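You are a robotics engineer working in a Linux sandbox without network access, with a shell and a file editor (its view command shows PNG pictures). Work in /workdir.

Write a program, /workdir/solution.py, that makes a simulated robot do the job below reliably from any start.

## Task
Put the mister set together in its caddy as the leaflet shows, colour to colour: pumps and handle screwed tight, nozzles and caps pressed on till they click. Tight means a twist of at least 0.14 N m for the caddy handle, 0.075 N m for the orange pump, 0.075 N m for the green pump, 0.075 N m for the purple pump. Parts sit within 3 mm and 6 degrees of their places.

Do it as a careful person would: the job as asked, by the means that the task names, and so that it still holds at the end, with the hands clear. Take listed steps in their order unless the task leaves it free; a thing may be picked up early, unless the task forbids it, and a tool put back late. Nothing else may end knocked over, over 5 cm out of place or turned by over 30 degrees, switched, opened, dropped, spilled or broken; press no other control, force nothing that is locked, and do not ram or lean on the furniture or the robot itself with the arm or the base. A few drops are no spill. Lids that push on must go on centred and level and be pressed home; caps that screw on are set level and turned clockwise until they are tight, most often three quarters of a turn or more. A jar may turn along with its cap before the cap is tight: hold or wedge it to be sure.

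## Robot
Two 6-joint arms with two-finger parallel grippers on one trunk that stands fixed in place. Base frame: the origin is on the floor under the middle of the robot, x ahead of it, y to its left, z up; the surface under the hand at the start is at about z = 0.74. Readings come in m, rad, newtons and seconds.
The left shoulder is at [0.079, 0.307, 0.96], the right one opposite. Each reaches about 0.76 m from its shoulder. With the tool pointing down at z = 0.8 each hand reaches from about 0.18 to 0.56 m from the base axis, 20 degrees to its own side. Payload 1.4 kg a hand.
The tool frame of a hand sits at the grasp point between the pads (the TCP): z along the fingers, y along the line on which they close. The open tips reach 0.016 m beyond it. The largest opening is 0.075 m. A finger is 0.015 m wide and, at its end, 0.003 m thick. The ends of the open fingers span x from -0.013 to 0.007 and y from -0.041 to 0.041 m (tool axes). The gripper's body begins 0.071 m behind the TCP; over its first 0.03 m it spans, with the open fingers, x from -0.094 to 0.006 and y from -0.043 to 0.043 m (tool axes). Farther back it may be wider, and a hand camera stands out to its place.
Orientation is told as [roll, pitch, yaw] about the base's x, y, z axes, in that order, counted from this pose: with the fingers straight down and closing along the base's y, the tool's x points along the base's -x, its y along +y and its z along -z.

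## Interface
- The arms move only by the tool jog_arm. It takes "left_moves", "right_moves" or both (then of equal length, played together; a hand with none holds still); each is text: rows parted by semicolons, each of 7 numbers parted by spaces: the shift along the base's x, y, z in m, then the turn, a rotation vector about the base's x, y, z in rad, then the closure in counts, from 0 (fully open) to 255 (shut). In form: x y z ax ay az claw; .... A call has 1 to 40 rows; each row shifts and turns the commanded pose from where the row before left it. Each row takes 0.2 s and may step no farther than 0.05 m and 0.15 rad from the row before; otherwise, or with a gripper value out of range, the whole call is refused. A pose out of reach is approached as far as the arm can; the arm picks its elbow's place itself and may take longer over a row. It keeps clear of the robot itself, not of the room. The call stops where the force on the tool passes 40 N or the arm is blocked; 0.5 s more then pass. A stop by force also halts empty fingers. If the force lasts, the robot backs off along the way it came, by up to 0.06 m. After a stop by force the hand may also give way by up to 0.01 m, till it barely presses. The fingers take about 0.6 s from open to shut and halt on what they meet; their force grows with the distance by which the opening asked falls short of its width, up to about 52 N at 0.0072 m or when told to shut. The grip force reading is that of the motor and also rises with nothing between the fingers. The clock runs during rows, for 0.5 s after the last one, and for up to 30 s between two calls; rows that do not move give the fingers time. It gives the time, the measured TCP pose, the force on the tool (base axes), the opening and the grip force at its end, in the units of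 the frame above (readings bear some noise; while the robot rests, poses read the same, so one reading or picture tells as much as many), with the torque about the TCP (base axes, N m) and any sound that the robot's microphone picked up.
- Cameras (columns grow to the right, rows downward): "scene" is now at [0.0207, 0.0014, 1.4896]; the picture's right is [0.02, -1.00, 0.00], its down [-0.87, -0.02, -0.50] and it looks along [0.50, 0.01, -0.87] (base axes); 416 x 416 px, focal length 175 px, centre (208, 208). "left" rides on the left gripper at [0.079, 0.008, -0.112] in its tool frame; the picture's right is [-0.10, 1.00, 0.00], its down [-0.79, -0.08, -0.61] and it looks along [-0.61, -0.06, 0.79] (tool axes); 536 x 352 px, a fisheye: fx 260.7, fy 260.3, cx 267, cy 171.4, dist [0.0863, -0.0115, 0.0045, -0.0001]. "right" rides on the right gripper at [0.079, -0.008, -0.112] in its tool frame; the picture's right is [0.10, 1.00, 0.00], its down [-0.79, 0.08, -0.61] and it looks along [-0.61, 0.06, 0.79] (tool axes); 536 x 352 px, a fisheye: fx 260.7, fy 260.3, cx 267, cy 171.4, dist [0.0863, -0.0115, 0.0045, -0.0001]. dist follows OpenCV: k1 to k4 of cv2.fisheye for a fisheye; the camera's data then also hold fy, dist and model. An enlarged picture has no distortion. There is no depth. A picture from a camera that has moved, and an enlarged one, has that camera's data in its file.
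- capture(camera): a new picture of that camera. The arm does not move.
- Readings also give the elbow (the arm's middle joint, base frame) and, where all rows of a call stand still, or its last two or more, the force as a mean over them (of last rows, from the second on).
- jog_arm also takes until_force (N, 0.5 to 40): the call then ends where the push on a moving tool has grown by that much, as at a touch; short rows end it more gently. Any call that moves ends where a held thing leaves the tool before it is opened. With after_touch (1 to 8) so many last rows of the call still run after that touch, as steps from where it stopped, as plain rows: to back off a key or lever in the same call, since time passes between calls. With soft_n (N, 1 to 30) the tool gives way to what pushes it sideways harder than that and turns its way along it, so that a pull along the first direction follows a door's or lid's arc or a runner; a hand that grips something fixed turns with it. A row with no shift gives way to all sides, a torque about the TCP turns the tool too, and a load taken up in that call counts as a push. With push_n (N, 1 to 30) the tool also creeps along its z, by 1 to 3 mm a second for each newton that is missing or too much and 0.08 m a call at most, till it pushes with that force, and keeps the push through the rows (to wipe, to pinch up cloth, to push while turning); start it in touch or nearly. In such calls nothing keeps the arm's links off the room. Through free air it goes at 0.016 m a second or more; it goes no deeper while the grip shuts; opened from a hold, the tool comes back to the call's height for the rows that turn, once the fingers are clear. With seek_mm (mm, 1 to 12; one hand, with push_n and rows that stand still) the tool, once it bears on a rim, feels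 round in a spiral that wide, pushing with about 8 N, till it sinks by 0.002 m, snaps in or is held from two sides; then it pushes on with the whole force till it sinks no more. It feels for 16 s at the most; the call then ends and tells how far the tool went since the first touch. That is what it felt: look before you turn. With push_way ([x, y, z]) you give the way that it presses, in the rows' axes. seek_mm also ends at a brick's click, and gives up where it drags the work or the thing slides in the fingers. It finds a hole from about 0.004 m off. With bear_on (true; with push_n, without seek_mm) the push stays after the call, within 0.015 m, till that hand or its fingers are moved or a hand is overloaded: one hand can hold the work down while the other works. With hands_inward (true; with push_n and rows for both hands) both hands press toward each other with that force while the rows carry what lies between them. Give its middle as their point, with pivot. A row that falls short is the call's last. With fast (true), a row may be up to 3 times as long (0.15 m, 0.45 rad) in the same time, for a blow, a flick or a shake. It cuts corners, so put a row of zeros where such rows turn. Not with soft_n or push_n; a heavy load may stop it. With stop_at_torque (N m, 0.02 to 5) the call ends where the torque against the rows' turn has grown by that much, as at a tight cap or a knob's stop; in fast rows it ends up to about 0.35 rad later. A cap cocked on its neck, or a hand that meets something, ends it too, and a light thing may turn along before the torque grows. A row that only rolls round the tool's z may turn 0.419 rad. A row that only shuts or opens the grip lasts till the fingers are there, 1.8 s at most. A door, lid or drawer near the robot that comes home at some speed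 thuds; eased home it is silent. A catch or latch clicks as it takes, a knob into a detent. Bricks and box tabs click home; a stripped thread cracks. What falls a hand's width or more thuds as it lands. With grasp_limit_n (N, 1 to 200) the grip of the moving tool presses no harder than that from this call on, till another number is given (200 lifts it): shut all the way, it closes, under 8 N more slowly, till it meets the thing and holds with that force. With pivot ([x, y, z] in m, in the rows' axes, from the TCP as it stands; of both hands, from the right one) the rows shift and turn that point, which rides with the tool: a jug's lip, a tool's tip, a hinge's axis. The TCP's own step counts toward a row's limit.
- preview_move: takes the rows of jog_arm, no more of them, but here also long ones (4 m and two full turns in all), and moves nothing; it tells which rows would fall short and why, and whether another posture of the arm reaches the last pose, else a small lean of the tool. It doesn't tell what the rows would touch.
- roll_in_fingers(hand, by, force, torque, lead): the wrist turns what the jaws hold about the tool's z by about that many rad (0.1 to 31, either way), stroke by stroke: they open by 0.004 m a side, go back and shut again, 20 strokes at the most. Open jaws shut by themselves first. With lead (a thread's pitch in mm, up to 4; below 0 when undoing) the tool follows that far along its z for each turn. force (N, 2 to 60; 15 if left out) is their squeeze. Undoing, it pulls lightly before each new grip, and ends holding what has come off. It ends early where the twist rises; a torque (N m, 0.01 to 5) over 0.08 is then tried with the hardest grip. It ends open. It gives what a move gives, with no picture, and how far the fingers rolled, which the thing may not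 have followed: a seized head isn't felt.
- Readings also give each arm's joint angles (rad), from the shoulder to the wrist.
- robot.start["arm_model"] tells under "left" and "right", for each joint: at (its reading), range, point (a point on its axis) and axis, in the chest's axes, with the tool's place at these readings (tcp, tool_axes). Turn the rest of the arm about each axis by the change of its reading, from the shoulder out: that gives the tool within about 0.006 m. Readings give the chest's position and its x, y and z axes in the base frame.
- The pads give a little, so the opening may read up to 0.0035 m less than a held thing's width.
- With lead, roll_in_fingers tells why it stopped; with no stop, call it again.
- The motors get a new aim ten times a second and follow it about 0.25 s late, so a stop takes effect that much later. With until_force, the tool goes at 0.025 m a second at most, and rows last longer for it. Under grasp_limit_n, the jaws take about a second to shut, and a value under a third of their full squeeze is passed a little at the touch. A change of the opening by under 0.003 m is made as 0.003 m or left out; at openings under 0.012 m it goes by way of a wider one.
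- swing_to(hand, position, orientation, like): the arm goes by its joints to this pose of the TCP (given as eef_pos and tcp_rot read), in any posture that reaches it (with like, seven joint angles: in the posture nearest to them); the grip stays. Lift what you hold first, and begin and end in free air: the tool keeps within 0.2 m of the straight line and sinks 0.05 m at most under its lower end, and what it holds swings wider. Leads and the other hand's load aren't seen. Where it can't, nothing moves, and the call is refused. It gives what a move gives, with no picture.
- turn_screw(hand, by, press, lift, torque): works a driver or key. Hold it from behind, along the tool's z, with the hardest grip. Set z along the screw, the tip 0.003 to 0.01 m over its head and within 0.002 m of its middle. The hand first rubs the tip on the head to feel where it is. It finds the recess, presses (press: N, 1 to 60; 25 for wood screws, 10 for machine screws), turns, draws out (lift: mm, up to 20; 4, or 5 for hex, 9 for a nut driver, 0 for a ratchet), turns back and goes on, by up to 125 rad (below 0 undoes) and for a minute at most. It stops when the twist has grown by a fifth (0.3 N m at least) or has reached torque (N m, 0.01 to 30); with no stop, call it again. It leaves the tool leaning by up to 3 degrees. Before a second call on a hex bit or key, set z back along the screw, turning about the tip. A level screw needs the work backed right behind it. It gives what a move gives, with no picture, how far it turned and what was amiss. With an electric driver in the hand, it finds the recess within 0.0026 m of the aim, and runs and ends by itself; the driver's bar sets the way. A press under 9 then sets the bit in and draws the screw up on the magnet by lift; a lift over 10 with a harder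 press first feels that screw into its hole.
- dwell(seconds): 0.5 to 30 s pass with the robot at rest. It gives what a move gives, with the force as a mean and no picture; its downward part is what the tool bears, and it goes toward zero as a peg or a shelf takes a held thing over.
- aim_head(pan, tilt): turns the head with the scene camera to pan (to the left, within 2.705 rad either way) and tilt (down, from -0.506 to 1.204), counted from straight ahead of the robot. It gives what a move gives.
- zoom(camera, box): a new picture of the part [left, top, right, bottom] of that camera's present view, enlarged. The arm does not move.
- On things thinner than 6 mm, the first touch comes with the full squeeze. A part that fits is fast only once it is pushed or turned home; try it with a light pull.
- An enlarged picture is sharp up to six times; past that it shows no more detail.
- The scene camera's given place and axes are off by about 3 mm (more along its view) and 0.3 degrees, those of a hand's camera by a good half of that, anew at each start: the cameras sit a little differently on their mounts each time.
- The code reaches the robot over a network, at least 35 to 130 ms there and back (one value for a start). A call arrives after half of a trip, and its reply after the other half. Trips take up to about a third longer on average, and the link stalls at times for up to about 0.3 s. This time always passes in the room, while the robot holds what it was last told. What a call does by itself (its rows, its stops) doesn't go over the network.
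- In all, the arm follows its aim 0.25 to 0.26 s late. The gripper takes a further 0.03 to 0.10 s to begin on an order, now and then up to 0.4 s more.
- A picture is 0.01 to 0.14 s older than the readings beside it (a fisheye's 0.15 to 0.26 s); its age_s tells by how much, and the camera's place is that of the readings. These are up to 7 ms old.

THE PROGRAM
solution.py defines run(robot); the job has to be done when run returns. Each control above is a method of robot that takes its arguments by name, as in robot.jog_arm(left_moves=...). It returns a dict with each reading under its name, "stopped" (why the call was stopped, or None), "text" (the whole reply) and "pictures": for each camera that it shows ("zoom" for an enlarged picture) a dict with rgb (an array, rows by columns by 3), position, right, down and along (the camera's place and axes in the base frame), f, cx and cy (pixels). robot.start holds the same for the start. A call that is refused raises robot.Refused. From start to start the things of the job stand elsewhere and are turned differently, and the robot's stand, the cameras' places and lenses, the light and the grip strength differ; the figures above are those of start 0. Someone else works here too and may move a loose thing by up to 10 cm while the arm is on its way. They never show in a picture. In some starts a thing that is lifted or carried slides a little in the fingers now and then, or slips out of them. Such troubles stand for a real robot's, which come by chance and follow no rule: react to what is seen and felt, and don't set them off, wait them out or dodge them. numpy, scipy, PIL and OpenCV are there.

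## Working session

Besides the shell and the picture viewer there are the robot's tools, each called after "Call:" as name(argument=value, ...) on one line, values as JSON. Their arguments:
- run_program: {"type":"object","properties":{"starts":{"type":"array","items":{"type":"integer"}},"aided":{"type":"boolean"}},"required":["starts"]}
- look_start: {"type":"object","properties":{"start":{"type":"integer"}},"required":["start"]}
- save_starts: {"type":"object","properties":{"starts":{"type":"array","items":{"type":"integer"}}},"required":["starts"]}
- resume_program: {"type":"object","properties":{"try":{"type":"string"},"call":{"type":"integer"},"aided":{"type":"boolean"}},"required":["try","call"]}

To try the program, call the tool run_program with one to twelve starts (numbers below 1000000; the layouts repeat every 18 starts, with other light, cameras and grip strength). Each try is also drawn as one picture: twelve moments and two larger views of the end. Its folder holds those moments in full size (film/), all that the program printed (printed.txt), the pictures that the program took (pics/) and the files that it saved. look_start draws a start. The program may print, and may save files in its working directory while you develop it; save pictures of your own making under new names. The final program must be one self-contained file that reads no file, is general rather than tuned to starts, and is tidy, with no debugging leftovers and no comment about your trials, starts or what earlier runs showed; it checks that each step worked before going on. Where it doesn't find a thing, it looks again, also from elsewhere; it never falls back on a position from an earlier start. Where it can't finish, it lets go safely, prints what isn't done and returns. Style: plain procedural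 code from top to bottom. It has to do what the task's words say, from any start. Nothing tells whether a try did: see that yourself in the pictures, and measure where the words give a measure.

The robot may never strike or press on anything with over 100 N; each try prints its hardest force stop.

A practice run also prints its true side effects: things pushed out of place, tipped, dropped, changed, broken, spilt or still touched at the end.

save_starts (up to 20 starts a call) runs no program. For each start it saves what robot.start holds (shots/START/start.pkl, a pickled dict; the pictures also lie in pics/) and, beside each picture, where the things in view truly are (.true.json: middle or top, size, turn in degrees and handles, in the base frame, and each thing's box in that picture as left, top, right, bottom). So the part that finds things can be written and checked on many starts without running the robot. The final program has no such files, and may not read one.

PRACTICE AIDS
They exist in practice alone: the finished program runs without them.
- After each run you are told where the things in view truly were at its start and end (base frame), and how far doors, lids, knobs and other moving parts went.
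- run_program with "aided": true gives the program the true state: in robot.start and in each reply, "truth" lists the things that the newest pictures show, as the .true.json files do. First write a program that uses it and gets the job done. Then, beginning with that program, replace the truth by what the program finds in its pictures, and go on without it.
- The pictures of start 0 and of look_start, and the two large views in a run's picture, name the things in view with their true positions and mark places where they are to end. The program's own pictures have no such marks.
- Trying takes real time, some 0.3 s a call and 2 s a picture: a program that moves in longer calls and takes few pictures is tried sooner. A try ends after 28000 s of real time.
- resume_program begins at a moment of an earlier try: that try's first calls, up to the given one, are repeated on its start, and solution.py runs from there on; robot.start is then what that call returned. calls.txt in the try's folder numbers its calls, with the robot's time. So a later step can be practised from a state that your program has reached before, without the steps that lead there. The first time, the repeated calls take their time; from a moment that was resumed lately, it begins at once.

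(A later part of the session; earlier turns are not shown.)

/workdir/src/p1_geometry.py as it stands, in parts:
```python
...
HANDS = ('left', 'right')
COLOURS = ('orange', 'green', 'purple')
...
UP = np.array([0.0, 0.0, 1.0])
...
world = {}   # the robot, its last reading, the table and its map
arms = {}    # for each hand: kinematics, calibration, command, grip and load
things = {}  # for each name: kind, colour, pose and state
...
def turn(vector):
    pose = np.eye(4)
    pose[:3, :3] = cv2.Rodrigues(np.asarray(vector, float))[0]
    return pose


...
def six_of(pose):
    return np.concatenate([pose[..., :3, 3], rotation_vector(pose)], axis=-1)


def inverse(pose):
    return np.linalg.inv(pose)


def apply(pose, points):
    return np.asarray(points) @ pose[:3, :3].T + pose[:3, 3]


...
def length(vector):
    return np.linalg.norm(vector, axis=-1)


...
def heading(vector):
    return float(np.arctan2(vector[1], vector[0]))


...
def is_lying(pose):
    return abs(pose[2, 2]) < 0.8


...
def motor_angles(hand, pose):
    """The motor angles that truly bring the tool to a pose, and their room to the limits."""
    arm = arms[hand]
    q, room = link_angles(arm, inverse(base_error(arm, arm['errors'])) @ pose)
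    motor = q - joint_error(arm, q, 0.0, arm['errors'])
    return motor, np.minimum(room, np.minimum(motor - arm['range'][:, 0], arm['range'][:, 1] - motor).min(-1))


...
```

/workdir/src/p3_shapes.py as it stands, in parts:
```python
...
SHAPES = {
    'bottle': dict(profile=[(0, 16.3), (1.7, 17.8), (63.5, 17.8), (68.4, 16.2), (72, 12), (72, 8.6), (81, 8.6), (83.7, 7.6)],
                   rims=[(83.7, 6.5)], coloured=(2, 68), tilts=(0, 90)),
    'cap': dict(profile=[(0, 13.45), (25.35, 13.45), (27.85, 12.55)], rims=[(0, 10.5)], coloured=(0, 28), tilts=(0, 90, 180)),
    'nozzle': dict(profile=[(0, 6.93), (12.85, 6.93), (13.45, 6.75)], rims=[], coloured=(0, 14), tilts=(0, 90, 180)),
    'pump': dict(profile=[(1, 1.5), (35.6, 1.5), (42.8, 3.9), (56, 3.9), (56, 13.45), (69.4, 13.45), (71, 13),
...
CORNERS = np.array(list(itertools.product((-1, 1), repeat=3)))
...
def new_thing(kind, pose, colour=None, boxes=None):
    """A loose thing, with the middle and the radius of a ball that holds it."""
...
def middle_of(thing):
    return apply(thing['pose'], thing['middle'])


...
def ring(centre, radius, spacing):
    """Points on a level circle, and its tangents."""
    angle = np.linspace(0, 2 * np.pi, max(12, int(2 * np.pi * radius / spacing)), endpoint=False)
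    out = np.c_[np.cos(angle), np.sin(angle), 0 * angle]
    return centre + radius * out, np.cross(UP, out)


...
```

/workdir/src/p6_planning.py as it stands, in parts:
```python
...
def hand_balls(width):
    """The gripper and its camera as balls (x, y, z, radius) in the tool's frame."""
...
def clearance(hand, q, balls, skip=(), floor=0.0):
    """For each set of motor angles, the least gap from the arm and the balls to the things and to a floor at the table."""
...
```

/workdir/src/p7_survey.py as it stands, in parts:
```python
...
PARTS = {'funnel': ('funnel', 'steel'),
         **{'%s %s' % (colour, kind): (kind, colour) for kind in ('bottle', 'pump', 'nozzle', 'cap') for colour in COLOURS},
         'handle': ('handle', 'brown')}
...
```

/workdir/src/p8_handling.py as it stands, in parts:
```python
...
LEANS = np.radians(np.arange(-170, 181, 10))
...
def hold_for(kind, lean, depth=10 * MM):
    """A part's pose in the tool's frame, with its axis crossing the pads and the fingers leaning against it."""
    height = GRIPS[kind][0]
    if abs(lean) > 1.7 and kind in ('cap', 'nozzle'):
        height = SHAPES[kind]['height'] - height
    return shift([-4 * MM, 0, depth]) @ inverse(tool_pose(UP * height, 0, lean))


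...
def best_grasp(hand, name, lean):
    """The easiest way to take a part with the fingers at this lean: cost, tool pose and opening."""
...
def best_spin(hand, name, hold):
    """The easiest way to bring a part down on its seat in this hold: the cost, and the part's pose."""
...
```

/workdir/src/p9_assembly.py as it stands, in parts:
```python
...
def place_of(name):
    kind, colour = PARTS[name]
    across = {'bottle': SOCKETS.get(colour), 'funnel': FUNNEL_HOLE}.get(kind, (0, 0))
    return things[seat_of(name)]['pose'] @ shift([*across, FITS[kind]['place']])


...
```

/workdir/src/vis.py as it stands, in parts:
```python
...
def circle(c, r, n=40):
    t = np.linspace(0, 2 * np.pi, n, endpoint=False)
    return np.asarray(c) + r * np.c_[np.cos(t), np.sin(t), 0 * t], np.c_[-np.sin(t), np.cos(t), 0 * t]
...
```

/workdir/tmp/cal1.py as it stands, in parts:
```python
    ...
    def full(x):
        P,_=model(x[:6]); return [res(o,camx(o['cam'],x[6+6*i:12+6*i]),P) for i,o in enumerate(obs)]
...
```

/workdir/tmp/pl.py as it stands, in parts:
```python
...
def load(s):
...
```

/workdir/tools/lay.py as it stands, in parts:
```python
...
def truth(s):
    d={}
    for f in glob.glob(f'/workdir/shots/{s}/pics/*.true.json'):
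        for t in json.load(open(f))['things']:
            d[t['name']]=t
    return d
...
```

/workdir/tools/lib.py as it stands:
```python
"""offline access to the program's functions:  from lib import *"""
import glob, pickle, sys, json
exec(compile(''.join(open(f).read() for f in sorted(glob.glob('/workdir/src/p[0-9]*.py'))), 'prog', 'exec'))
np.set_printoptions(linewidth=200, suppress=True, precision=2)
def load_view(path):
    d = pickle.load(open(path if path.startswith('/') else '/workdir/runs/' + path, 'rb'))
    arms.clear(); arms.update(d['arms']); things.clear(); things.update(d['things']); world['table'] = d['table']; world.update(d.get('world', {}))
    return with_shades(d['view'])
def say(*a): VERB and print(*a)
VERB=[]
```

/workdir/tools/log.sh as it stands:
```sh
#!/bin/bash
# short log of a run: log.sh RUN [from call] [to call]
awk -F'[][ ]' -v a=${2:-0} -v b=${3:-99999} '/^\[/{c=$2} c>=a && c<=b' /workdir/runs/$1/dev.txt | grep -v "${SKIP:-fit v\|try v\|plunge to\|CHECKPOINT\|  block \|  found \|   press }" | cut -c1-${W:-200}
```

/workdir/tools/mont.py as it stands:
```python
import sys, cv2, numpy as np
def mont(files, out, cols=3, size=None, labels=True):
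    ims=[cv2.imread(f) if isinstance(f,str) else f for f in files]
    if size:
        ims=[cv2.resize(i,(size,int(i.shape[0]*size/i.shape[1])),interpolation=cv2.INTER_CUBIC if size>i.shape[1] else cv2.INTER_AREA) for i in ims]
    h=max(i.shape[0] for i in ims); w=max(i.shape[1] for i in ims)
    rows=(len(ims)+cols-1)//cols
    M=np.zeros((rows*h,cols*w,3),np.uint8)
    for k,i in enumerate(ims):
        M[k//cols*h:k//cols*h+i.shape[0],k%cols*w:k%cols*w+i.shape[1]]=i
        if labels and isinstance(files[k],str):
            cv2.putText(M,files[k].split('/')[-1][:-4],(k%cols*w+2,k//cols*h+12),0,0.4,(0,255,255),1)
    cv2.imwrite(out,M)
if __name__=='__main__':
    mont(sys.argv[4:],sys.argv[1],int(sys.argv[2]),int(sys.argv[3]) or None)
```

```bash
cd /workdir && cat >> tools/lib.py <<'E'
def load_cp(path):
    d = pickle.load(open('/workdir/runs/' + path, 'rb'))
    for store, key in ((world, 'world'), (arms, 'arms'), (things, 'things')): store.clear(); store.update(d[key])
    return d
def top_view(title='', S=700, extra=()):
    im = np.full((int(.75*S), int(1.0*S), 3), 255, np.uint8)
    px = lambda p: np.c_[(.5 - p[:, 1]) * S, (.9 - p[:, 0]) * S].astype(np.int32)
    col = dict(orange=(0,120,255), green=(0,160,0), purple=(160,0,140), steel=(120,120,120), brown=(20,50,90))
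    for n, t in things.items():
        if t['boxes'] is not None:
            for m, h in t['boxes']: cv2.polylines(im, [cv2.convexHull(px(apply(t['pose'], m + CORNERS * h)))], True, (0, 0, 255) if 'clutter' in n else (60, 120, 160), 1)
        else:
            pr = SHAPES[t['kind']]['profile']
            for (z0, r0), (z1, r1) in zip(pr, pr[1:]):
                cv2.fillConvexPoly(im, cv2.convexHull(px(apply(t['pose'], np.vstack([ring(UP*z0, r0, 1)[0], ring(UP*z1, r1, 1)[0]])))), col[t['colour']])
    for h in HANDS:
        c = px(arms[h]['point'][:1])[0]
        for r in (.46, .6, .7): cv2.circle(im, tuple(int(v) for v in c), int(r * S), (200, 200, 200), 1)
    cv2.putText(im, title, (5, 18), 0, .6, (0, 0, 0), 1)
    return im
E
cat > tmp/a3.py <<'E'
import sys; sys.path.insert(0,'/workdir/tools')
from lib import *
from mont import mont
ims=[]
for cp in ['035_start36/cp_orange_pump_488','039_start39/cp_purple_pump_342','039_start41/cp_orange_pump_527','039_start42/cp_green_pump_349','039_start46/cp_purple_pump_273','039_start53/cp_orange_pump_250']:
    load_cp(cp+'.pkl'); ims.append(top_view(cp))
mont(ims,'/workdir/tmp/m.png',2)
E
OMP_NUM_THREADS=1 python3 tmp/a3.py
```

```text
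(no output)
```

View /workdir/tmp/m.png

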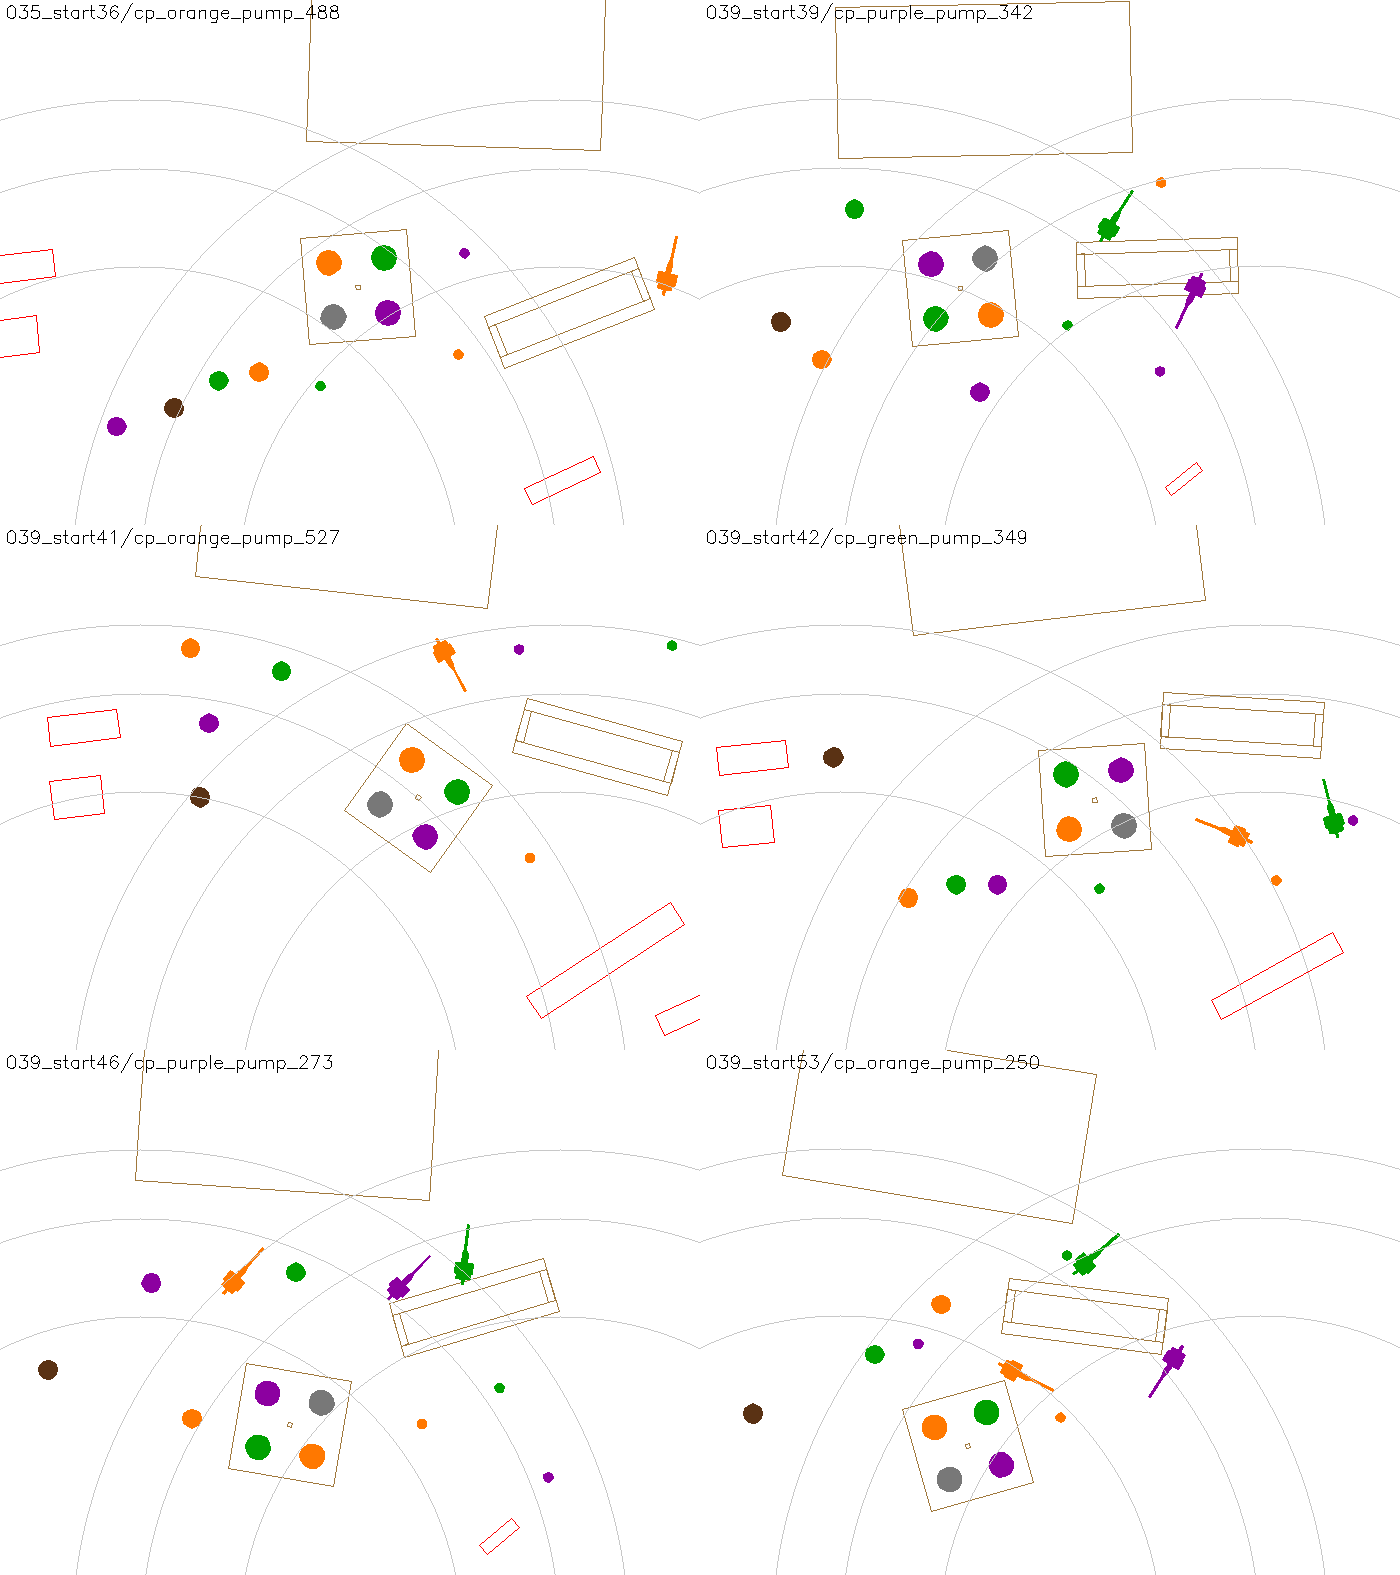

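```bash
cd /workdir; cat > tmp/a4.py <<'E'
import sys; sys.path.insert(0,'/workdir/tools')
from lib import *
d=load_cp('039_start41/cp_orange_pump_527.pkl')
print(arms['right']['range'], arms['right']['errors'][:6]*1000, arms['right']['square'][1])
for n in ('green nozzle','purple nozzle'):
    print(n, things[n]['pose'][:3,3], length((things[n]['pose'][:3,3]-arms['right']['point'][0])[:2]))
    for lean in range(-60,75,5):
        tools=np.array([things[n]['pose']@turn(UP*y) for y in np.radians(np.arange(0,360,3))])@inverse(hold_for('nozzle',np.radians(lean),.012))
        q,room=motor_angles('right',tools); balls=hand_balls(.025)
        low=((tools[:,2,:3]@balls[:,:3].T-balls[:,3]).min(1)+tools[:,2,3]-world['table'])[0]
        gap=clearance('right',q,balls,[n],-.05)
        k=np.argmax(room); ok=room>-.03; k2=np.argmax(np.where(ok,gap,-1))
        print(lean,'low %.1f'%(low*1000),'room %.3f'%room[k],q[k],'gap %.1f'%(gap[k]*1000),'| best gap %.1f room %.3f'%(gap[k2]*1000,room[k2]))
E
OMP_NUM_THREADS=1 python3 tmp/a4.py | grep -v "room -0.[1-9]\|room -[1-9]"
```

```text
[[-2.58  3.02]
 [-1.54  2.06]
 [ 0.03  3.05]
 [-1.54  1.54]
 [ 0.03  3.11]
 [-2.06  2.06]] [ -6.04   4.64  -7.56 -12.43 -40.36 -16.68] [[ 0.06 -0.3   0.92]
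 [ 0.08 -0.3   0.96]
 [ 0.08 -0.3   1.22]
 [ 0.32 -0.3   1.28]
 [ 0.36 -0.3   1.21]
 [ 0.32 -0.3   1.17]]
green nozzle [ 0.73 -0.46  0.74] 0.6866862364439984
30 low 3.9 room -0.091 [-0.23  1.52  0.25  0.87  1.62  0.03] gap -4.0 | best gap -8.1 room -0.094
35 low 3.5 room -0.070 [-0.23  1.53  0.25  0.77  1.62  0.03] gap -21.7 | best gap -23.1 room -0.074
40 low 3.2 room -0.050 [-0.22  1.55  0.25  0.66  1.62  0.03] gap -15.1 | best gap -22.2 room -0.054
45 low 3.0 room -0.032 [-0.22  1.57  0.25  0.55  1.63  0.03] gap -7.6 | best gap -21.4 room -0.036
50 low 2.7 room 0.217 [-0.22  1.36  0.74  0.19  1.63  0.03] gap -3.5 | best gap -0.2 room 0.086
55 low -6.2 room 0.319 [-0.22  1.29  0.94 -0.04  1.63  0.03] gap -14.2 | best gap 11.5 room 0.093
60 low -20.3 room 0.389 [-0.22  1.26  1.08 -0.24  1.63  0.03] gap -22.1 | best gap 24.6 room 0.097
65 low -34.2 room 0.439 [-0.22  1.25  1.18 -0.42  1.63  0.03] gap -13.3 | best gap 15.8 room 0.251
70 low -48.0 room 0.474 [-0.22  1.26  1.25 -0.58  1.63  0.03] gap -14.3 | best gap 2.1 room 0.362
purple nozzle [ 0.72 -0.24  0.74] 0.6651151965654181
25 low 4.3 room -0.091 [ 0.09  1.5   0.25  0.97  1.6  -0.  ] gap -7.0 | best gap -10.4 room -0.092
30 low 3.9 room -0.070 [ 0.09  1.51  0.25  0.87  1.59 -0.  ] gap 1.9 | best gap 1.1 room -0.070
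35 low 3.6 room -0.049 [ 0.09  1.53  0.25  0.77  1.59 -0.  ] gap 5.7 | best gap 5.5 room -0.049
40 low 3.3 room 0.028 [ 0.09  1.49  0.36  0.61  1.59 -0.  ] gap -10.1 | best gap -5.0 room 0.013
45 low 3.0 room 0.247 [ 0.09  1.3   0.8   0.27  1.59 -0.  ] gap -13.6 | best gap 3.6 room 0.198
50 low 2.8 room 0.350 [0.09 1.23 1.01 0.05 1.59 0.  ] gap -14.7 | best gap -0.5 room 0.132
55 low -6.2 room 0.424 [ 0.09  1.19  1.16 -0.15  1.58  0.  ] gap -13.8 | best gap -1.7 room 0.250
60 low -20.2 room 0.480 [ 0.09  1.17  1.27 -0.33  1.58  0.01] gap -19.2 | best gap -1.4 room 0.323
65 low -34.2 room 0.522 [ 0.09  1.18  1.35 -0.51  1.58  0.01] gap -14.1 | best gap 4.2 room 0.101
70 low -47.9 room 0.552 [ 0.09  1.2   1.41 -0.67  1.58  0.01] gap -14.5 | best gap 2.1 room 0.091
```

```bash
cd /workdir && cat tools/lay.py; cat > tmp/a5.py <<'E'
import sys; sys.path.insert(0,'/workdir/tools')
from lib import *
import lay
for r in (37,38,39,41,42,43,46,47,48,52,53):
    seen={}
    for f in sorted(glob.glob('/workdir/runs/039_start%d/cp_*.pkl'%r),key=lambda f:int(f.split('_')[-1][:-4]) if f[-5].isdigit() else 0 if 'ready' in f else 9999):
        d=load_cp(f[14:])
        for c in COLOURS:
            t=things.get(c+' pump')
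            if t and t['state']=='loose' and is_lying(t['pose']) and (c not in seen or (not seen[c][1] and t.get('seen closely'))): seen[c]=(np.degrees(heading(t['pose'][:,2])),t.get('seen closely'),middle_of(t))
    T=lay.truth(r%18)
    print(r,r%18,[(c[0],round(seen[c][0]),'close' if seen[c][1] else '',T.get(c+' pump',{}).get('yaw')) for c in seen], [n for n in PARTS if {'funnel':'refill funnel','handle':'caddy handle'}.get(n,n) not in T])
E
OMP_NUM_THREADS=1 python3 tmp/a5.py
```

```text
import json, glob, pickle, numpy as np
def truth(s):
    d={}
    for f in glob.glob(f'/workdir/shots/{s}/pics/*.true.json'):
        for t in json.load(open(f))['things']:
            d[t['name']]=t
    return d
if __name__=='__main__':
    allt=[truth(s) for s in range(18)]
    for n in ['pump holder','pink mailer right inner wall']:
        print([ (s,d[n]) for s,d in enumerate(allt) if n in d][:2])
    for n in ['purple bottle', 'purple cap', 'purple nozzle', 'purple pump', 'refill funnel']:
        print(n)
        print('   ', ' | '.join('%d:%.0f,%.0f,%.0f y%.0f t%d'%(s,*(np.array(d[n]['centre'])*1000),d[n]['yaw'],d[n]['tilt']) if ('pump' in n or 'caddy' in n or 'funnel' in n) else '%.0f,%.0f%s'%(*(np.array(d[n]['centre'][:2])*1000), '' if d[n]['tilt']==0 else ' t%d'%d[n]['tilt']) for s,d in enumerate(allt) if n in d))
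37 1 [('o', 86, '', -95.0), ('g', -135, '', 128.0), ('p', 103, '', 81.0)] ['orange nozzle']
38 2 [('o', 20, '', -159.0), ('g', 76, '', -105.0), ('p', -146, '', 34.0)] []
39 3 [('o', -35, '', 145.0), ('g', 147, 'close', -112.0), ('p', -25, 'close', 74.0)] []
41 5 [('o', 29, 'close', -151.0), ('g', 18, '', -162.0), ('p', -42, '', 138.0)] []
42 6 [('o', -113, '', 67.0), ('g', -167, 'close', 20.0), ('p', 133, '', -47.0)] []
43 7 [('o', 123, '', -58.0), ('g', -138, '', -39.0), ('p', -1, '', 89.0)] []
46 10 [('o', 142, '', None), ('g', 175, 'close', -94.0), ('p', 136, 'close', 38.0)] ['orange pump']
47 11 [('o', -32, '', 147.0), ('g', 112, '', -69.0), ('p', -97, 'close', None)] ['purple pump']
48 12 [('o', -56, '', 12.0), ('g', 175, '', -1.0), ('p', 151, 'close', -109.0)] ['purple nozzle']
52 16 [('o', -61, '', 116.0), ('g', -4, '', 176.0), ('p', 161, '', -19.0)] []
53 17 [('o', 63, 'close', 153.0), ('g', 131, 'close', None), ('p', -33, 'close', -123.0)] ['green pump', 'green nozzle']
```

```bash
cd /workdir && cat > tmp/a6.py <<'E'
import sys; sys.path.insert(0,'/workdir/tools')
from lib import *
from mont import mont
ims=[]
def upto(name):
    for n in PARTS:
        if PARTS[n][0]==PARTS[name][0]: break
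        things[n]=dict(things.get(n) or new_thing(PARTS[n][0],np.eye(4),PARTS[n][1]),state='set'); things[n]['pose']=place_of(n)
for r,name in [(47,'purple cap'),(52,'orange cap'),(53,'handle'),(37,'orange bottle')]:
    load_cp('039_start%d/cp_ready.pkl'%r); upto(name); ims.append(top_view('%d %s'%(r,name)))
    print(r,name,things[name]['pose'][:3,3])
    for h in HANDS:
        print('  ',h,'grasp',' '.join('%d:%.0f'%(np.degrees(l).round(),c) for l in LEANS for c in [best_grasp(h,name,l)[0]] if np.isfinite(c)))
        print('  ',h,'seat ',' '.join('%d:%.0f'%(np.degrees(l).round(),c) for l in LEANS for c in [best_spin(h,name,hold_for(PARTS[name][0],l))[0]] if np.isfinite(c)))
mont(ims,'/workdir/tmp/m.png',2)
E
OMP_NUM_THREADS=1 python3 tmp/a6.py; SKIP='try v\|CHECK\|block\|found' tools/log.sh 039_start37 140 | head -40
```

```text
47 purple cap [0.48 0.36 0.74]
   left grasp -40:2 -30:3 -20:4 -10:1 0:0 10:0 20:0 30:1 40:1 50:2
   left seat  -70:6 -60:5 -50:4 -40:3 -30:2 -20:1 -10:0 0:0 10:0 20:1 30:1 40:2 50:3 60:4 70:6
   right grasp 
   right seat  50:20 60:5 70:6
52 orange cap [0.65 0.08 0.74]
   left grasp 
   left seat  -70:7 -60:5 -50:4 -40:3 -30:2 -20:2 -10:2 0:3 10:3 20:1 30:1 40:2 50:3 60:4 70:6
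   right grasp 50:25
   right seat  40:28 50:4 60:4 70:6
53 handle [0.38 0.42 0.74]
   left grasp -70:4 -60:3 -50:2 -40:2 -30:1 -20:1 -10:0 0:0 10:0 20:0 30:1 40:1 50:2 60:3 70:4
   left seat  -60:10 -50:4 -40:3 -30:2 -20:1 -10:1 0:0 10:0 20:1 30:1 40:16 50:17 60:18 70:19
   right grasp 
   right seat  -70:7 -60:6 -50:4 -40:4 -30:4 -20:6 -10:19 20:6 30:1 40:16 50:17 60:18 70:19
37 orange bottle [0.42 0.14 0.74]
   left grasp -60:3 -50:3 -40:2 -30:1 -20:1 -10:0 0:0 10:0 20:0 30:1 40:1 50:2 60:3
   left seat  -50:10 -40:9 -30:13 -20:26 30:3 40:2 50:3 60:4
   right grasp -50:4 -40:4 -30:5 -20:9 20:8 30:1 40:1 50:2 60:3
   right seat  -60:10 -50:4 -40:3 -30:2 -20:2 -10:2 0:3 10:3 20:1 30:1 40:2 50:3 60:4
[141 251s]   fit v30 l bottle 0.92 n87 [ 0.5 -0.  -0.2] [ 0.   0.7 -0. ]
[141 251s]   fit v30 l caddy 1.00 n153 [ 0.2 -1.8 -0.3] [-0.  -0.   0.2]
[141 251s]   attempt purple bottle 0
[142 254s]    plunge to 30.6 miss [-0.89  2.55 -1.56] trim [0. 0. 0.]
[143 256s]    plunge to 23.6 miss [-0.21  0.94  1.06] trim [ 0.89 -2.55  1.56]
[144 256s]   fit v31 l bottle 0.93 n89 [ 0.3 -0.  -0.2] [ 0.2  0.7 -0. ]
[144 256s]   fit v31 l caddy 1.00 n167 [ 0.1  0.1 -0. ] [ 0. -0.  0.]
[145 259s]    plunge to 21.5 miss [-0.31 -0.09 -0.55] trim [ 1.06 -3.3   0.71]
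[146 262s]    plunge to 11.0 miss [-0.46  0.19  0.48] trim [ 1.21 -3.26  0.99]
[152 269s]   fit v32 l caddy 1.00 n176 [-0.5 -0.1  0.3] [ 0. -0. -0.]
[152 269s]   fit v32 l bottle 0.89 n90 [ 0.4 -0.2 -0.2] [-0.5 -0.  -0. ]
[152 269s]   fit v32 l bottle 0.55 n125 [0.2 0.  2.2] [-0.1  0.5 -0. ]
[152 269s]   inspect purple bottle off [ 0.41 -0.19 -0.24] tilt 0.5 share 0.89
[152 269s] DONE purple bottle (array([16., 52., 31.]), {'yaw': 152.0, 'tilt': 0, 'foot_top_z': [0.749, 0.833]})
[152 269s]  plan orange bottle right lean 30 grasp 0.9 onward 1.2
[157 286s]   fit v33 r bottle 0.91 n170 [-0.2  0.   0.2] [-0.   0.1 -0. ]
[163 294s]   fit v34 r bottle 0.92 n184 [ 0.  -0.1 -0.2] [ 0.  -0.1  0. ]
[164 294s]   ROBOT jog_arm ['stopped in row 7 (right hand): the held thing left the tool; the commanded pose is now the measured one']
[165 299s] TROUBLE the right arm stopped: stopped in row 7 (right hand): the held thing left the tool; the commanded pose is now the measured one
[165 299s] do_step put_in put_in set_on_seat travel follow send
[181 310s]   fit v35 s caddy 1.00 n148 [-0.5 -0.5  0. ] [-0.  0. -0.]
[181 310s]   fit v35 s rack 1.00 n134 [-1.1 -0.1  0. ] [ 0.   0.  -0.4]
[181 310s]   fit v35 s leaflet 0.99 n77 [0. 0. 0.] [-0. -0. -0.]
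[181 310s]   fit v35 s bottle 0.97 n62 [-0.   0.1 -0.1] [ 0. -0.  0.]
[181 310s]   fit v35 s pump 0.80 n60 [ 0.  -0.2 -0.3] [ 0.  -0.8 -0.6]
[181 310s]   fit v35 s pump 0.86 n50 [ 0.7  0.6 -0.5] [-0.  -4.4 -7.6]
[181 310s]   fit v35 s pump 0.86 n58 [ 0.2 -0.  -0.2] [ 0.  -2.2  0.9]
[181 310s]   fit v35 s nozzle 1.00 n16 [-0.1 -0.  -0. ] [-0.  0. -0.]
[181 310s]   fit v35 s nozzle 1.00 n16 [ 0.1 -0.1  0. ] [-0.  0. -0.]
[181 310s]   fit v35 s cap 1.00 n25 [-0.   0.  -0.2] [-0.  0. -0.]
[181 310s]   fit v35 s cap 1.00 n28 [-0.1  0.  -0.2] [ 0.  0. -0.]
[181 310s]   fit v35 s cap 1.00 n28 [-0.1  0.  -0.2] [0. 0. 0.]
[181 310s]   fit v35 s handle 0.98 n82 [-0.   0.  -0.1] [-0.  0.  0.]
[181 310s]  plan green bottle left lean 40 grasp 1.4 onward 2.1
[185 326s]   fit v36 l bottle 0.87 n171 [ 2.3 -1.4  0.2] [-0.  -0.1  0. ]
[191 334s]   fit v37 l bottle 0.89 n192 [0.3 0.1 0.2] [ 0. -0. -0.]
[194 340s]   fit v38 l bottle 0.93 n88 [ 0.3 -0.1 -0.2] [0.2 1.  0. ]
[194 340s]   fit v38 l caddy 1.00 n122 [-0.1 -0.2 -0.4] [ 0.  -0.   0.1]
[194 340s]   attempt green bottle 0
[195 343s]    plunge to 30.6 miss [-0.21  4.35 -1.4 ] trim [0. 0. 0.]
```

View /workdir/tmp/m.png

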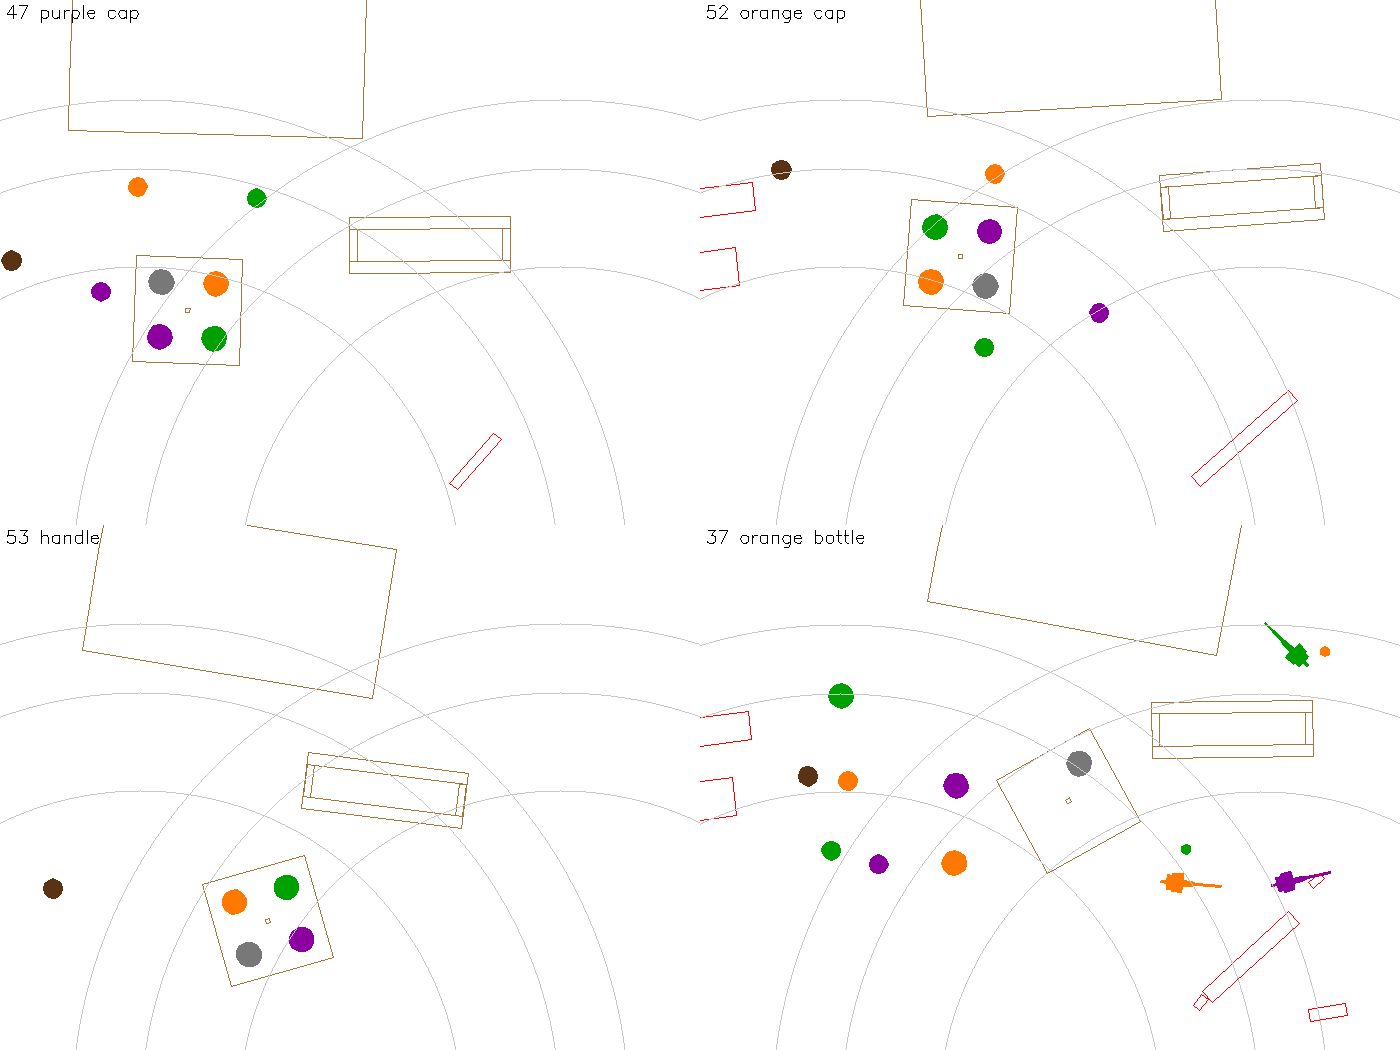

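```bash
cd /workdir && SKIP='try v\|CHECK\|block\|fit v.* s \|plunge' tools/log.sh 039_start37 208 | head -50; grep -h "left the tool" runs/03[5-9]*/dev.txt | grep ROBOT | cut -c1-90; SKIP='try v\|CHECK\|block\|fit v.* s ' tools/log.sh 039_start43 195 | head -50
```

```text
[217 386s]   fit v41 l caddy 1.00 n144 [0.2 0.1 1. ] [-0. -0. -0.]
[217 386s]   fit v41 l bottle 0.88 n89 [ 0.5 -0.1 -0.3] [-0.2  0.   0. ]
[217 386s]   fit v41 l bottle 0.57 n127 [ 0.5 -0.4  2.5] [0.3 0.5 0. ]
[217 386s]   inspect green bottle off [ 0.51 -0.09 -0.27] tilt 0.2 share 0.88
[217 386s] DONE green bottle (array([-53.,  16.,  31.]), {'yaw': -164.0, 'tilt': 0, 'foot_top_z': [0.749, 0.833]})
[221 392s]   found orange bottle 0.61 [446.89  79.77 756.59] [-0.69 -0.72  0.06]
[221 392s]  plan orange bottle right lean -60 grasp 10.6 onward 9.6
[226 409s]   fit v43 r bottle 0.52 n164 [ 2.6 -0.5 -1.6] [ 0.  -2.   1.7]
[232 417s]   fit v44 r bottle 0.50 n186 [-0.7 -0.1  1.6] [ 0.1 -1.1  1.1]
[232 417s]   fit v44 r bottle 0.68 n196 [-6.6 -0.2 -1.5] [-0.   2.6 -0.2]
[232 417s]   fit v44 r bottle 0.95 n184 [-7.2 -0.1  1.1] [-0.   3.1 -0.1]
[232 417s]   fit v44 r bottle 0.45 n201 [ 1.8 -0.4 -1.4] [ 0.2 -1.5  1. ]
[232 417s]   fit v44 r bottle 0.37 n179 [-0.9 -0.9  0.7] [ 0.2  3.2 -1. ]
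[232 417s]   fit v44 r bottle 0.61 n215 [1.5 0.1 5.3] [ 0.5 -4.5  1. ]
[232 417s]   fit v44 r bottle 0.30 n180 [-2.4  1.8  5.6] [ 0.3 -9.5 -0.4]
[232 417s]   fit v44 r bottle 0.29 n226 [-2.  -0.6  6.6] [ 0.4 -1.5  0.5]
[232 417s]  put: direct inf, resting inf + 13.4 [639.45 167.33 741.39]
[232 417s] TROUBLE the orange bottle cannot be set down as it is held
[232 417s] do_step put_in put_in plan_put
[235 424s]   fit v45 r bottle 0.97 n158 [-0.2  0.   0.1] [-0.   0.1 -0. ]
[246 431s]  put: direct inf, resting inf + 13.4 [639.45 167.33 741.39]
[246 431s] TROUBLE the orange bottle cannot be set down as it is held
[246 431s] do_step put_in put_in plan_put
[249 440s]   fit v47 r bottle 0.98 n159 [-0.2 -0.   0.3] [-0.   0.1 -0. ]
[260 441s]  put: direct inf, resting inf + 13.4 [639.45 167.33 741.39]
[260 441s] TROUBLE the orange bottle cannot be set down as it is held
[260 441s] do_step put_in put_in plan_put
[263 450s]   fit v49 r bottle 0.97 n159 [-0.  0.  0.] [ 0.  0. -0.]
[274 452s]  put: direct inf, resting inf + 13.4 [639.45 167.33 741.39]
[274 452s] TROUBLE the orange bottle cannot be set down as it is held
[274 452s] do_step put_in put_in plan_put
[277 460s]   fit v51 r bottle 0.99 n159 [-0. -0.  0.] [-0.  0. -0.]
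[288 462s]  put: direct inf, resting inf + 13.4 [639.45 167.33 741.39]
[288 462s] TROUBLE the orange bottle cannot be set down as it is held
[288 462s] do_step put_in put_in plan_put
[291 471s]   fit v53 r bottle 0.98 n158 [-0.  0.  0.] [-0.  0. -0.]
[302 472s] END cpu 65
[164 294s]   ROBOT jog_arm ['stopped in row 7 (right hand): the held thing left the tool; 
[262 486s]   ROBOT swing_to ['stopped (left hand): the held thing left the tool; the comma
[197 341s]   fit v40 l bottle 0.91 n169 [ 0.3 -0.6 -0.7] [ 0.1 -0.3 -0. ]
[200 346s]   fit v41 l bottle 0.92 n77 [ 0.4 -0.  -0.3] [0.1 0.5 0. ]
[200 346s]   fit v41 l caddy 0.99 n102 [-0.2 -0.4  0. ] [ 0. -0.  0.]
[200 346s]   attempt green bottle 0
[201 349s]    plunge to 30.6 miss [-1.19  1.76 -0.52] trim [0. 0. 0.]
[202 351s]    plunge to 23.6 miss [-0.35  1.1  -0.25] trim [ 1.19 -1.76  0.52]
[203 351s]   fit v42 l bottle 0.92 n83 [ 0.1 -0.  -0. ] [-0.   0.3  0. ]
[203 351s]   fit v42 l caddy 0.99 n110 [-0.  -0.6 -0.5] [-0. -0.  0.]
[204 354s]    plunge to 21.5 miss [ 0.55 -0.46  0.59] trim [ 1.47 -2.64  0.72]
[205 356s]    plunge to 21.5 miss [-0.48  0.16 -0.54] trim [ 1.19 -2.41  0.43]
[206 359s]    plunge to 11.0 miss [-0.69  0.2  -0.09] trim [ 1.44 -2.49  0.7 ]
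[212 365s]   fit v43 l caddy 0.99 n146 [-0.2  0.4  0.9] [0. 0. 0.]
[212 365s]   fit v43 l bottle 0.90 n87 [ 0.3 -0.5  0.6] [0.4 0.6 0. ]
[212 365s]   fit v43 l bottle 0.60 n129 [ 0.  -0.   1.2] [0.9 0.9 0. ]
[212 365s]   inspect green bottle off [ 0.28 -0.47  0.64] tilt 0.6 share 0.90
[212 365s] DONE green bottle (array([-45.,  32.,  31.]), {'yaw': 176.0, 'tilt': 0, 'foot_top_z': [0.749, 0.833]})
[217 378s]   found purple pump 0.88 [ 327.33 -222.04  756.96] [ 1.   -0.01 -0.02]
[217 378s]  plan purple pump right lean 120 grasp 10.5 onward 15.8
[221 389s]   fit v45 r pump 0.95 n184 [-1.1 -0.2 -0.1] [ 0.  -0.7 -0. ]
[227 397s]   fit v46 r pump 0.86 n233 [ 1.2 -0.1  1.3] [0.  0.6 0.3]
[227 397s]  put: direct inf, resting 0.8 + 14.9 [348.16  93.89 754.53]
[230 406s]   fit v47 r pump 0.88 n219 [ 0.9 -0.1 -0.5] [-0.   1.3 -0.1]
[237 416s]   fit v48 r pump 0.91 n188 [1.6 1.4 1.1] [-0.   1.7 -0.4]
[237 416s]  plan purple pump left lean 60 grasp 1.2 onward 4.4
[242 432s]   fit v49 l pump 0.82 n153 [ 1.7  1.5 -0.6] [-0.  -1.6 -0.3]
[248 439s]   fit v50 l pump 0.85 n189 [-0.3 -0.6  0.1] [0.  1.2 0. ]
[251 448s]   fit v51 l pump 0.92 n109 [ 0. -0. -0.] [-0.3 -0.1  0. ]
[251 448s]   fit v51 l bottle 0.84 n32 [-2.8  3.1  0.1] [ 0.1 -0.1 -0. ]
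[251 448s]   attempt purple pump 0
[252 450s]    plunge to 78.2 miss [-1.64  1.86 -1.98] trim [0. 0. 0.]
[253 453s]    plunge to 71.2 miss [-0.05  0.48 -0.06] trim [ 1.64 -1.86  1.98]
[254 453s]   fit v52 l pump 0.90 n111 [-0.1  0.1 -0. ] [ 0.1  0.  -0. ]
[254 453s]   fit v52 l bottle 0.85 n48 [ 1.  -0.1  0.4] [ 0.1 -0.1 -0. ]
[255 458s]    plunge to 14.7 miss [ 22.35 -10.02  47.13] trim [ 1.68 -2.25  2.03]
[256 462s]    plunge to 14.7 miss [22.17 -9.71 45.97] trim [ -9.49   2.76 -21.54]
[257 467s]    plunge to 14.7 miss [ 20.69 -10.09  43.88] trim [-20.58   7.62 -44.52]
[258 471s]    plunge to 14.7 miss [18.52 -8.88 41.64] trim [-30.92  12.66 -66.46]
[259 475s]    plunge to 14.7 miss [17.05 -9.38 39.98] trim [-40.18  17.1  -87.28]
[260 480s]    plunge to 7.2 miss [16.7  -9.96 44.66] trim [ -48.7    21.79 -107.27]
[262 486s]   ROBOT swing_to ['stopped (left hand): the held thing left the tool; the commanded pose is now the measured one']
[262 486s] do_step put_in put_in set_on_seat enter sink send
[263 486s]   ROBOT jog_arm ['left hand out of reach, approached as far as the arm can: row 1 (row 1: joint 4 at its end (1 is at the shoulder); short by 0.022 m and 0.052 rad)']
[265 497s] END cpu 44
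```

```bash
cd /workdir && ls runs/039_start43/film | head -20; python3 tools/mont.py tmp/m.png 4 350 runs/039_start43/v/04[5-9].jpg runs/039_start43/v/05[0-2].jpg; cat > tmp/a7.py <<'E'
import sys; sys.path.insert(0,'/workdir/tools')
from lib import *
for v in (48,49,50,51,52):
    view=load_view('039_start43/v/%03d.pkl'%v); t=things['purple pump']
    print(v,t['pose'][:3,3]*1000,t['pose'][:3,2],things['purple bottle']['pose'][:3,3]*1000, view['eye']*1000, arms['left']['q'], six_of(arms['left'].get('hold',np.eye(4)))*[1000,1000,1000,57,57,57])
print(arms['left']['errors'].reshape(5,6)*1000)
E
OMP_NUM_THREADS=1 python3 tmp/a7.py
```

```text
00_0s.png
01_38s.png
02_61s.png
03_92s.png
04_119s.png
05_150s.png
06_183s.png
07_231s.png
08_271s.png
09_339s.png
10_405s.png
11_497s.png
48 [348.62  92.12 754.53] [0.5  0.87 0.  ] [558.58 103.58 749.7 ] [314.96  20.17 857.8 ] [-1.48 -0.01  1.61  1.42  1.58 -0.01] [   9.45   -0.36   54.05    0.35 -159.03    0.34]
49 [347.93  94.43 757.55] [ 0.51  0.86 -0.03] [558.58 103.58 749.7 ] [385.42 171.91 943.24] [0.05 0.81 1.62 0.94 1.07 1.03] [   9.45   -0.36   54.05    0.35 -159.03    0.34]
50 [348.7   96.74 795.02] [ 0.51  0.86 -0.  ] [558.58 103.58 749.7 ] [371.48 147.4  941.54] [0.11 0.76 1.7  0.86 1.08 1.1 ] [  53.78    0.21   42.66    0.16 -119.36    0.17]
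51 [554.85 105.21 857.3 ] [0.02 0.   1.  ] [558.58 103.58 749.7 ] [427.41 175.14 912.19] [ 0.35  0.37  1.95 -0.29  1.46 -0.03] [  54.79   -0.43   41.48    0.12 -118.12    0.12]
52 [561.37 101.47 838.48] [0.01 0.   1.  ] [561.84 101.03 749.84] [433.4  171.88 891.92] [ 0.35  0.43  1.96 -0.37  1.46 -0.03] [  54.75   -0.81   41.6    -0.06 -118.22   -0.2 ]
[[  2.58  18.35 -18.39  58.78  11.95  -3.93]
 [ -0.     0.86   0.3    8.64   5.76  -0.  ]
 [  2.02   0.5   -0.23   0.11   0.83   0.88]
 [ -2.19  -1.59  -0.04  -1.23   1.45   1.95]
 [ -0.31   3.31   0.27   5.15 -19.07  -0.  ]]
```

View /workdir/tmp/m.png

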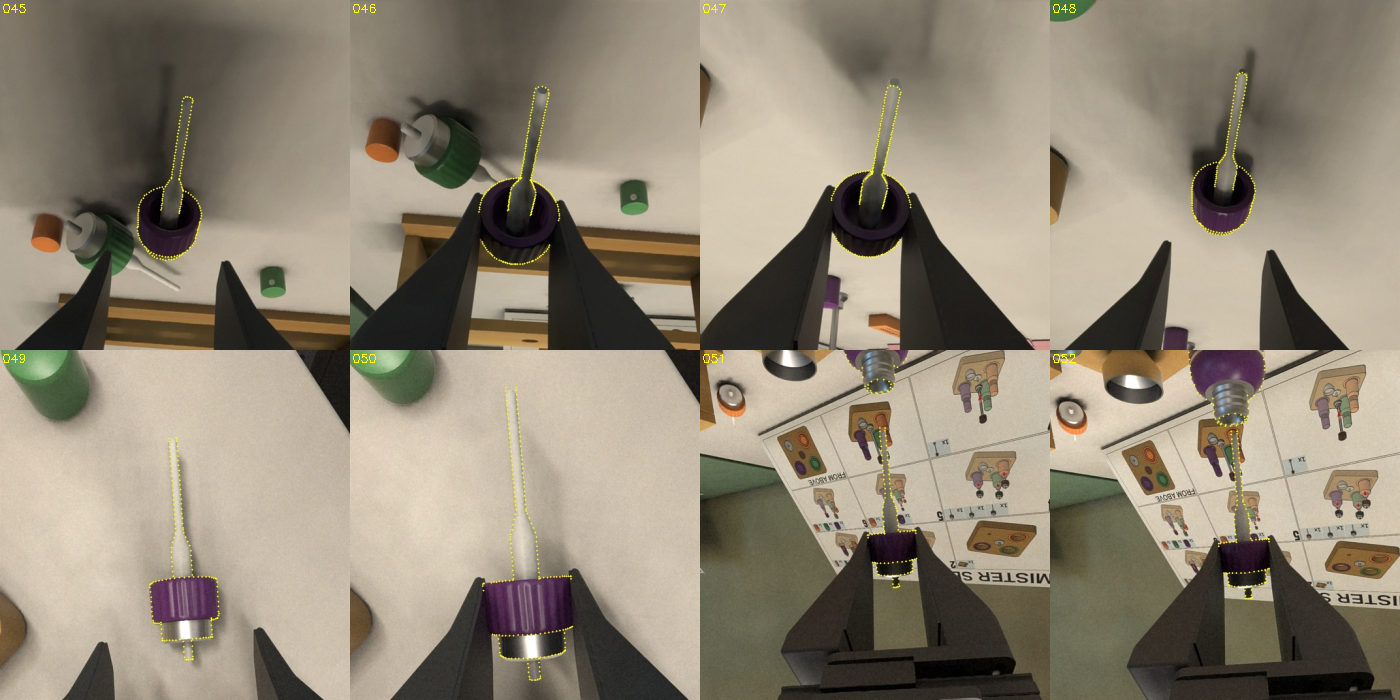

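```bash
cd /workdir
python3 - <<'E'
import sys; sys.path.insert(0,'/workdir/tools')
import lay
for s in range(18):
    print(s,[(c[0],t['centre'][2],t['tilt']) for c in ('orange','green','purple') for t in [lay.truth(s).get(c+' pump')] if t and (abs(t['centre'][2]-.753)>.0015 or abs(t['tilt']-90)>1)],end=' ')
E
echo; grep "fit v.* l caddy" runs/039_start44/dev.txt | cut -c1-100; grep "try v" runs/039_start41/dev.txt | grep "orange pump" | head; python3 tools/mont.py tmp/m.png 4 350 runs/039_start37/v/04[2-4].jpg runs/039_start41/v/046.jpg runs/039_start44/v/00[2-5].jpg; grep -B3 "orange pump is not where it seemed" runs/039_start41/dev.txt | head -5
```

```text
0 [('g', 0.752, 87)] 1 [('g', 0.752, 87), ('p', 0.755, 93)] 2 [] 3 [('g', 0.752, 87), ('p', 0.761, 90)] 4 [] 5 [] 6 [] 7 [('g', 0.752, 87)] 8 [] 9 [] 10 [('p', 0.752, 87)] 11 [] 12 [('o', 0.755, 93), ('p', 0.761, 90)] 13 [('p', 0.752, 87)] 14 [] 15 [] 16 [] 17 [] 
[16 32s]   fit v2 l caddy 0.31 n222 [-22.1   3.7  29.5] [3.1 5.  0.3]
[20 41s]   fit v3 l caddy 1.00 n211 [-12.4  -1.1  13.5] [-5.2  1.5  0.8]
[24 48s]   fit v4 l caddy 1.00 n230 [  0.9 -18.5   7.3] [-1.7  0.1  0.5]
[28 54s]   fit v5 l caddy 0.36 n252 [12.6  8.1 -0.2] [ 1.  -1.6 -0.5]
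[32 63s]   fit v6 l caddy 1.00 n267 [-4.7  3.6  4.5] [-1.5  2.3 -0.8]
[36 68s]   fit v7 l caddy 1.00 n250 [-4.3  2.7 -8.6] [0.5 0.3 0. ]
[40 73s]   fit v8 l caddy 0.41 n278 [-1.5 10.5 -1.3] [ 1.5  2.3 -3.2]
[44 78s]   fit v9 l caddy 0.99 n269 [-0.2 -2.2  0.7] [0.1 0.1 0.1]
[48 84s]   fit v10 l caddy 0.58 n250 [-5.4  8.5 -5.6] [ 0.5  1.2 -0.6]
[12 7s]    try v1 orange pump 0.95
[229 396s]    try v45 orange pump 0.57
[243 407s]    try v46 orange pump 0.92
[477 875s]    try v73 orange pump 0.58
[491 886s]    try v74 orange pump 0.96
[495 900s]    try v75 orange pump 0.58
[509 911s]    try v76 orange pump 0.92
[513 925s]    try v77 orange pump 0.94
[225 390s] DONE purple bottle (array([-55.,  -9.,  31.]), {'yaw': 65.0, 'tilt': 0, 'foot_top_z': [0.749, 0.833]})
[225 390s] CHECKPOINT orange_pump_225 call 225
[229 396s]    try v45 orange pump 0.57
[229 396s] TROUBLE the orange pump is not where it seemed to be
--
```

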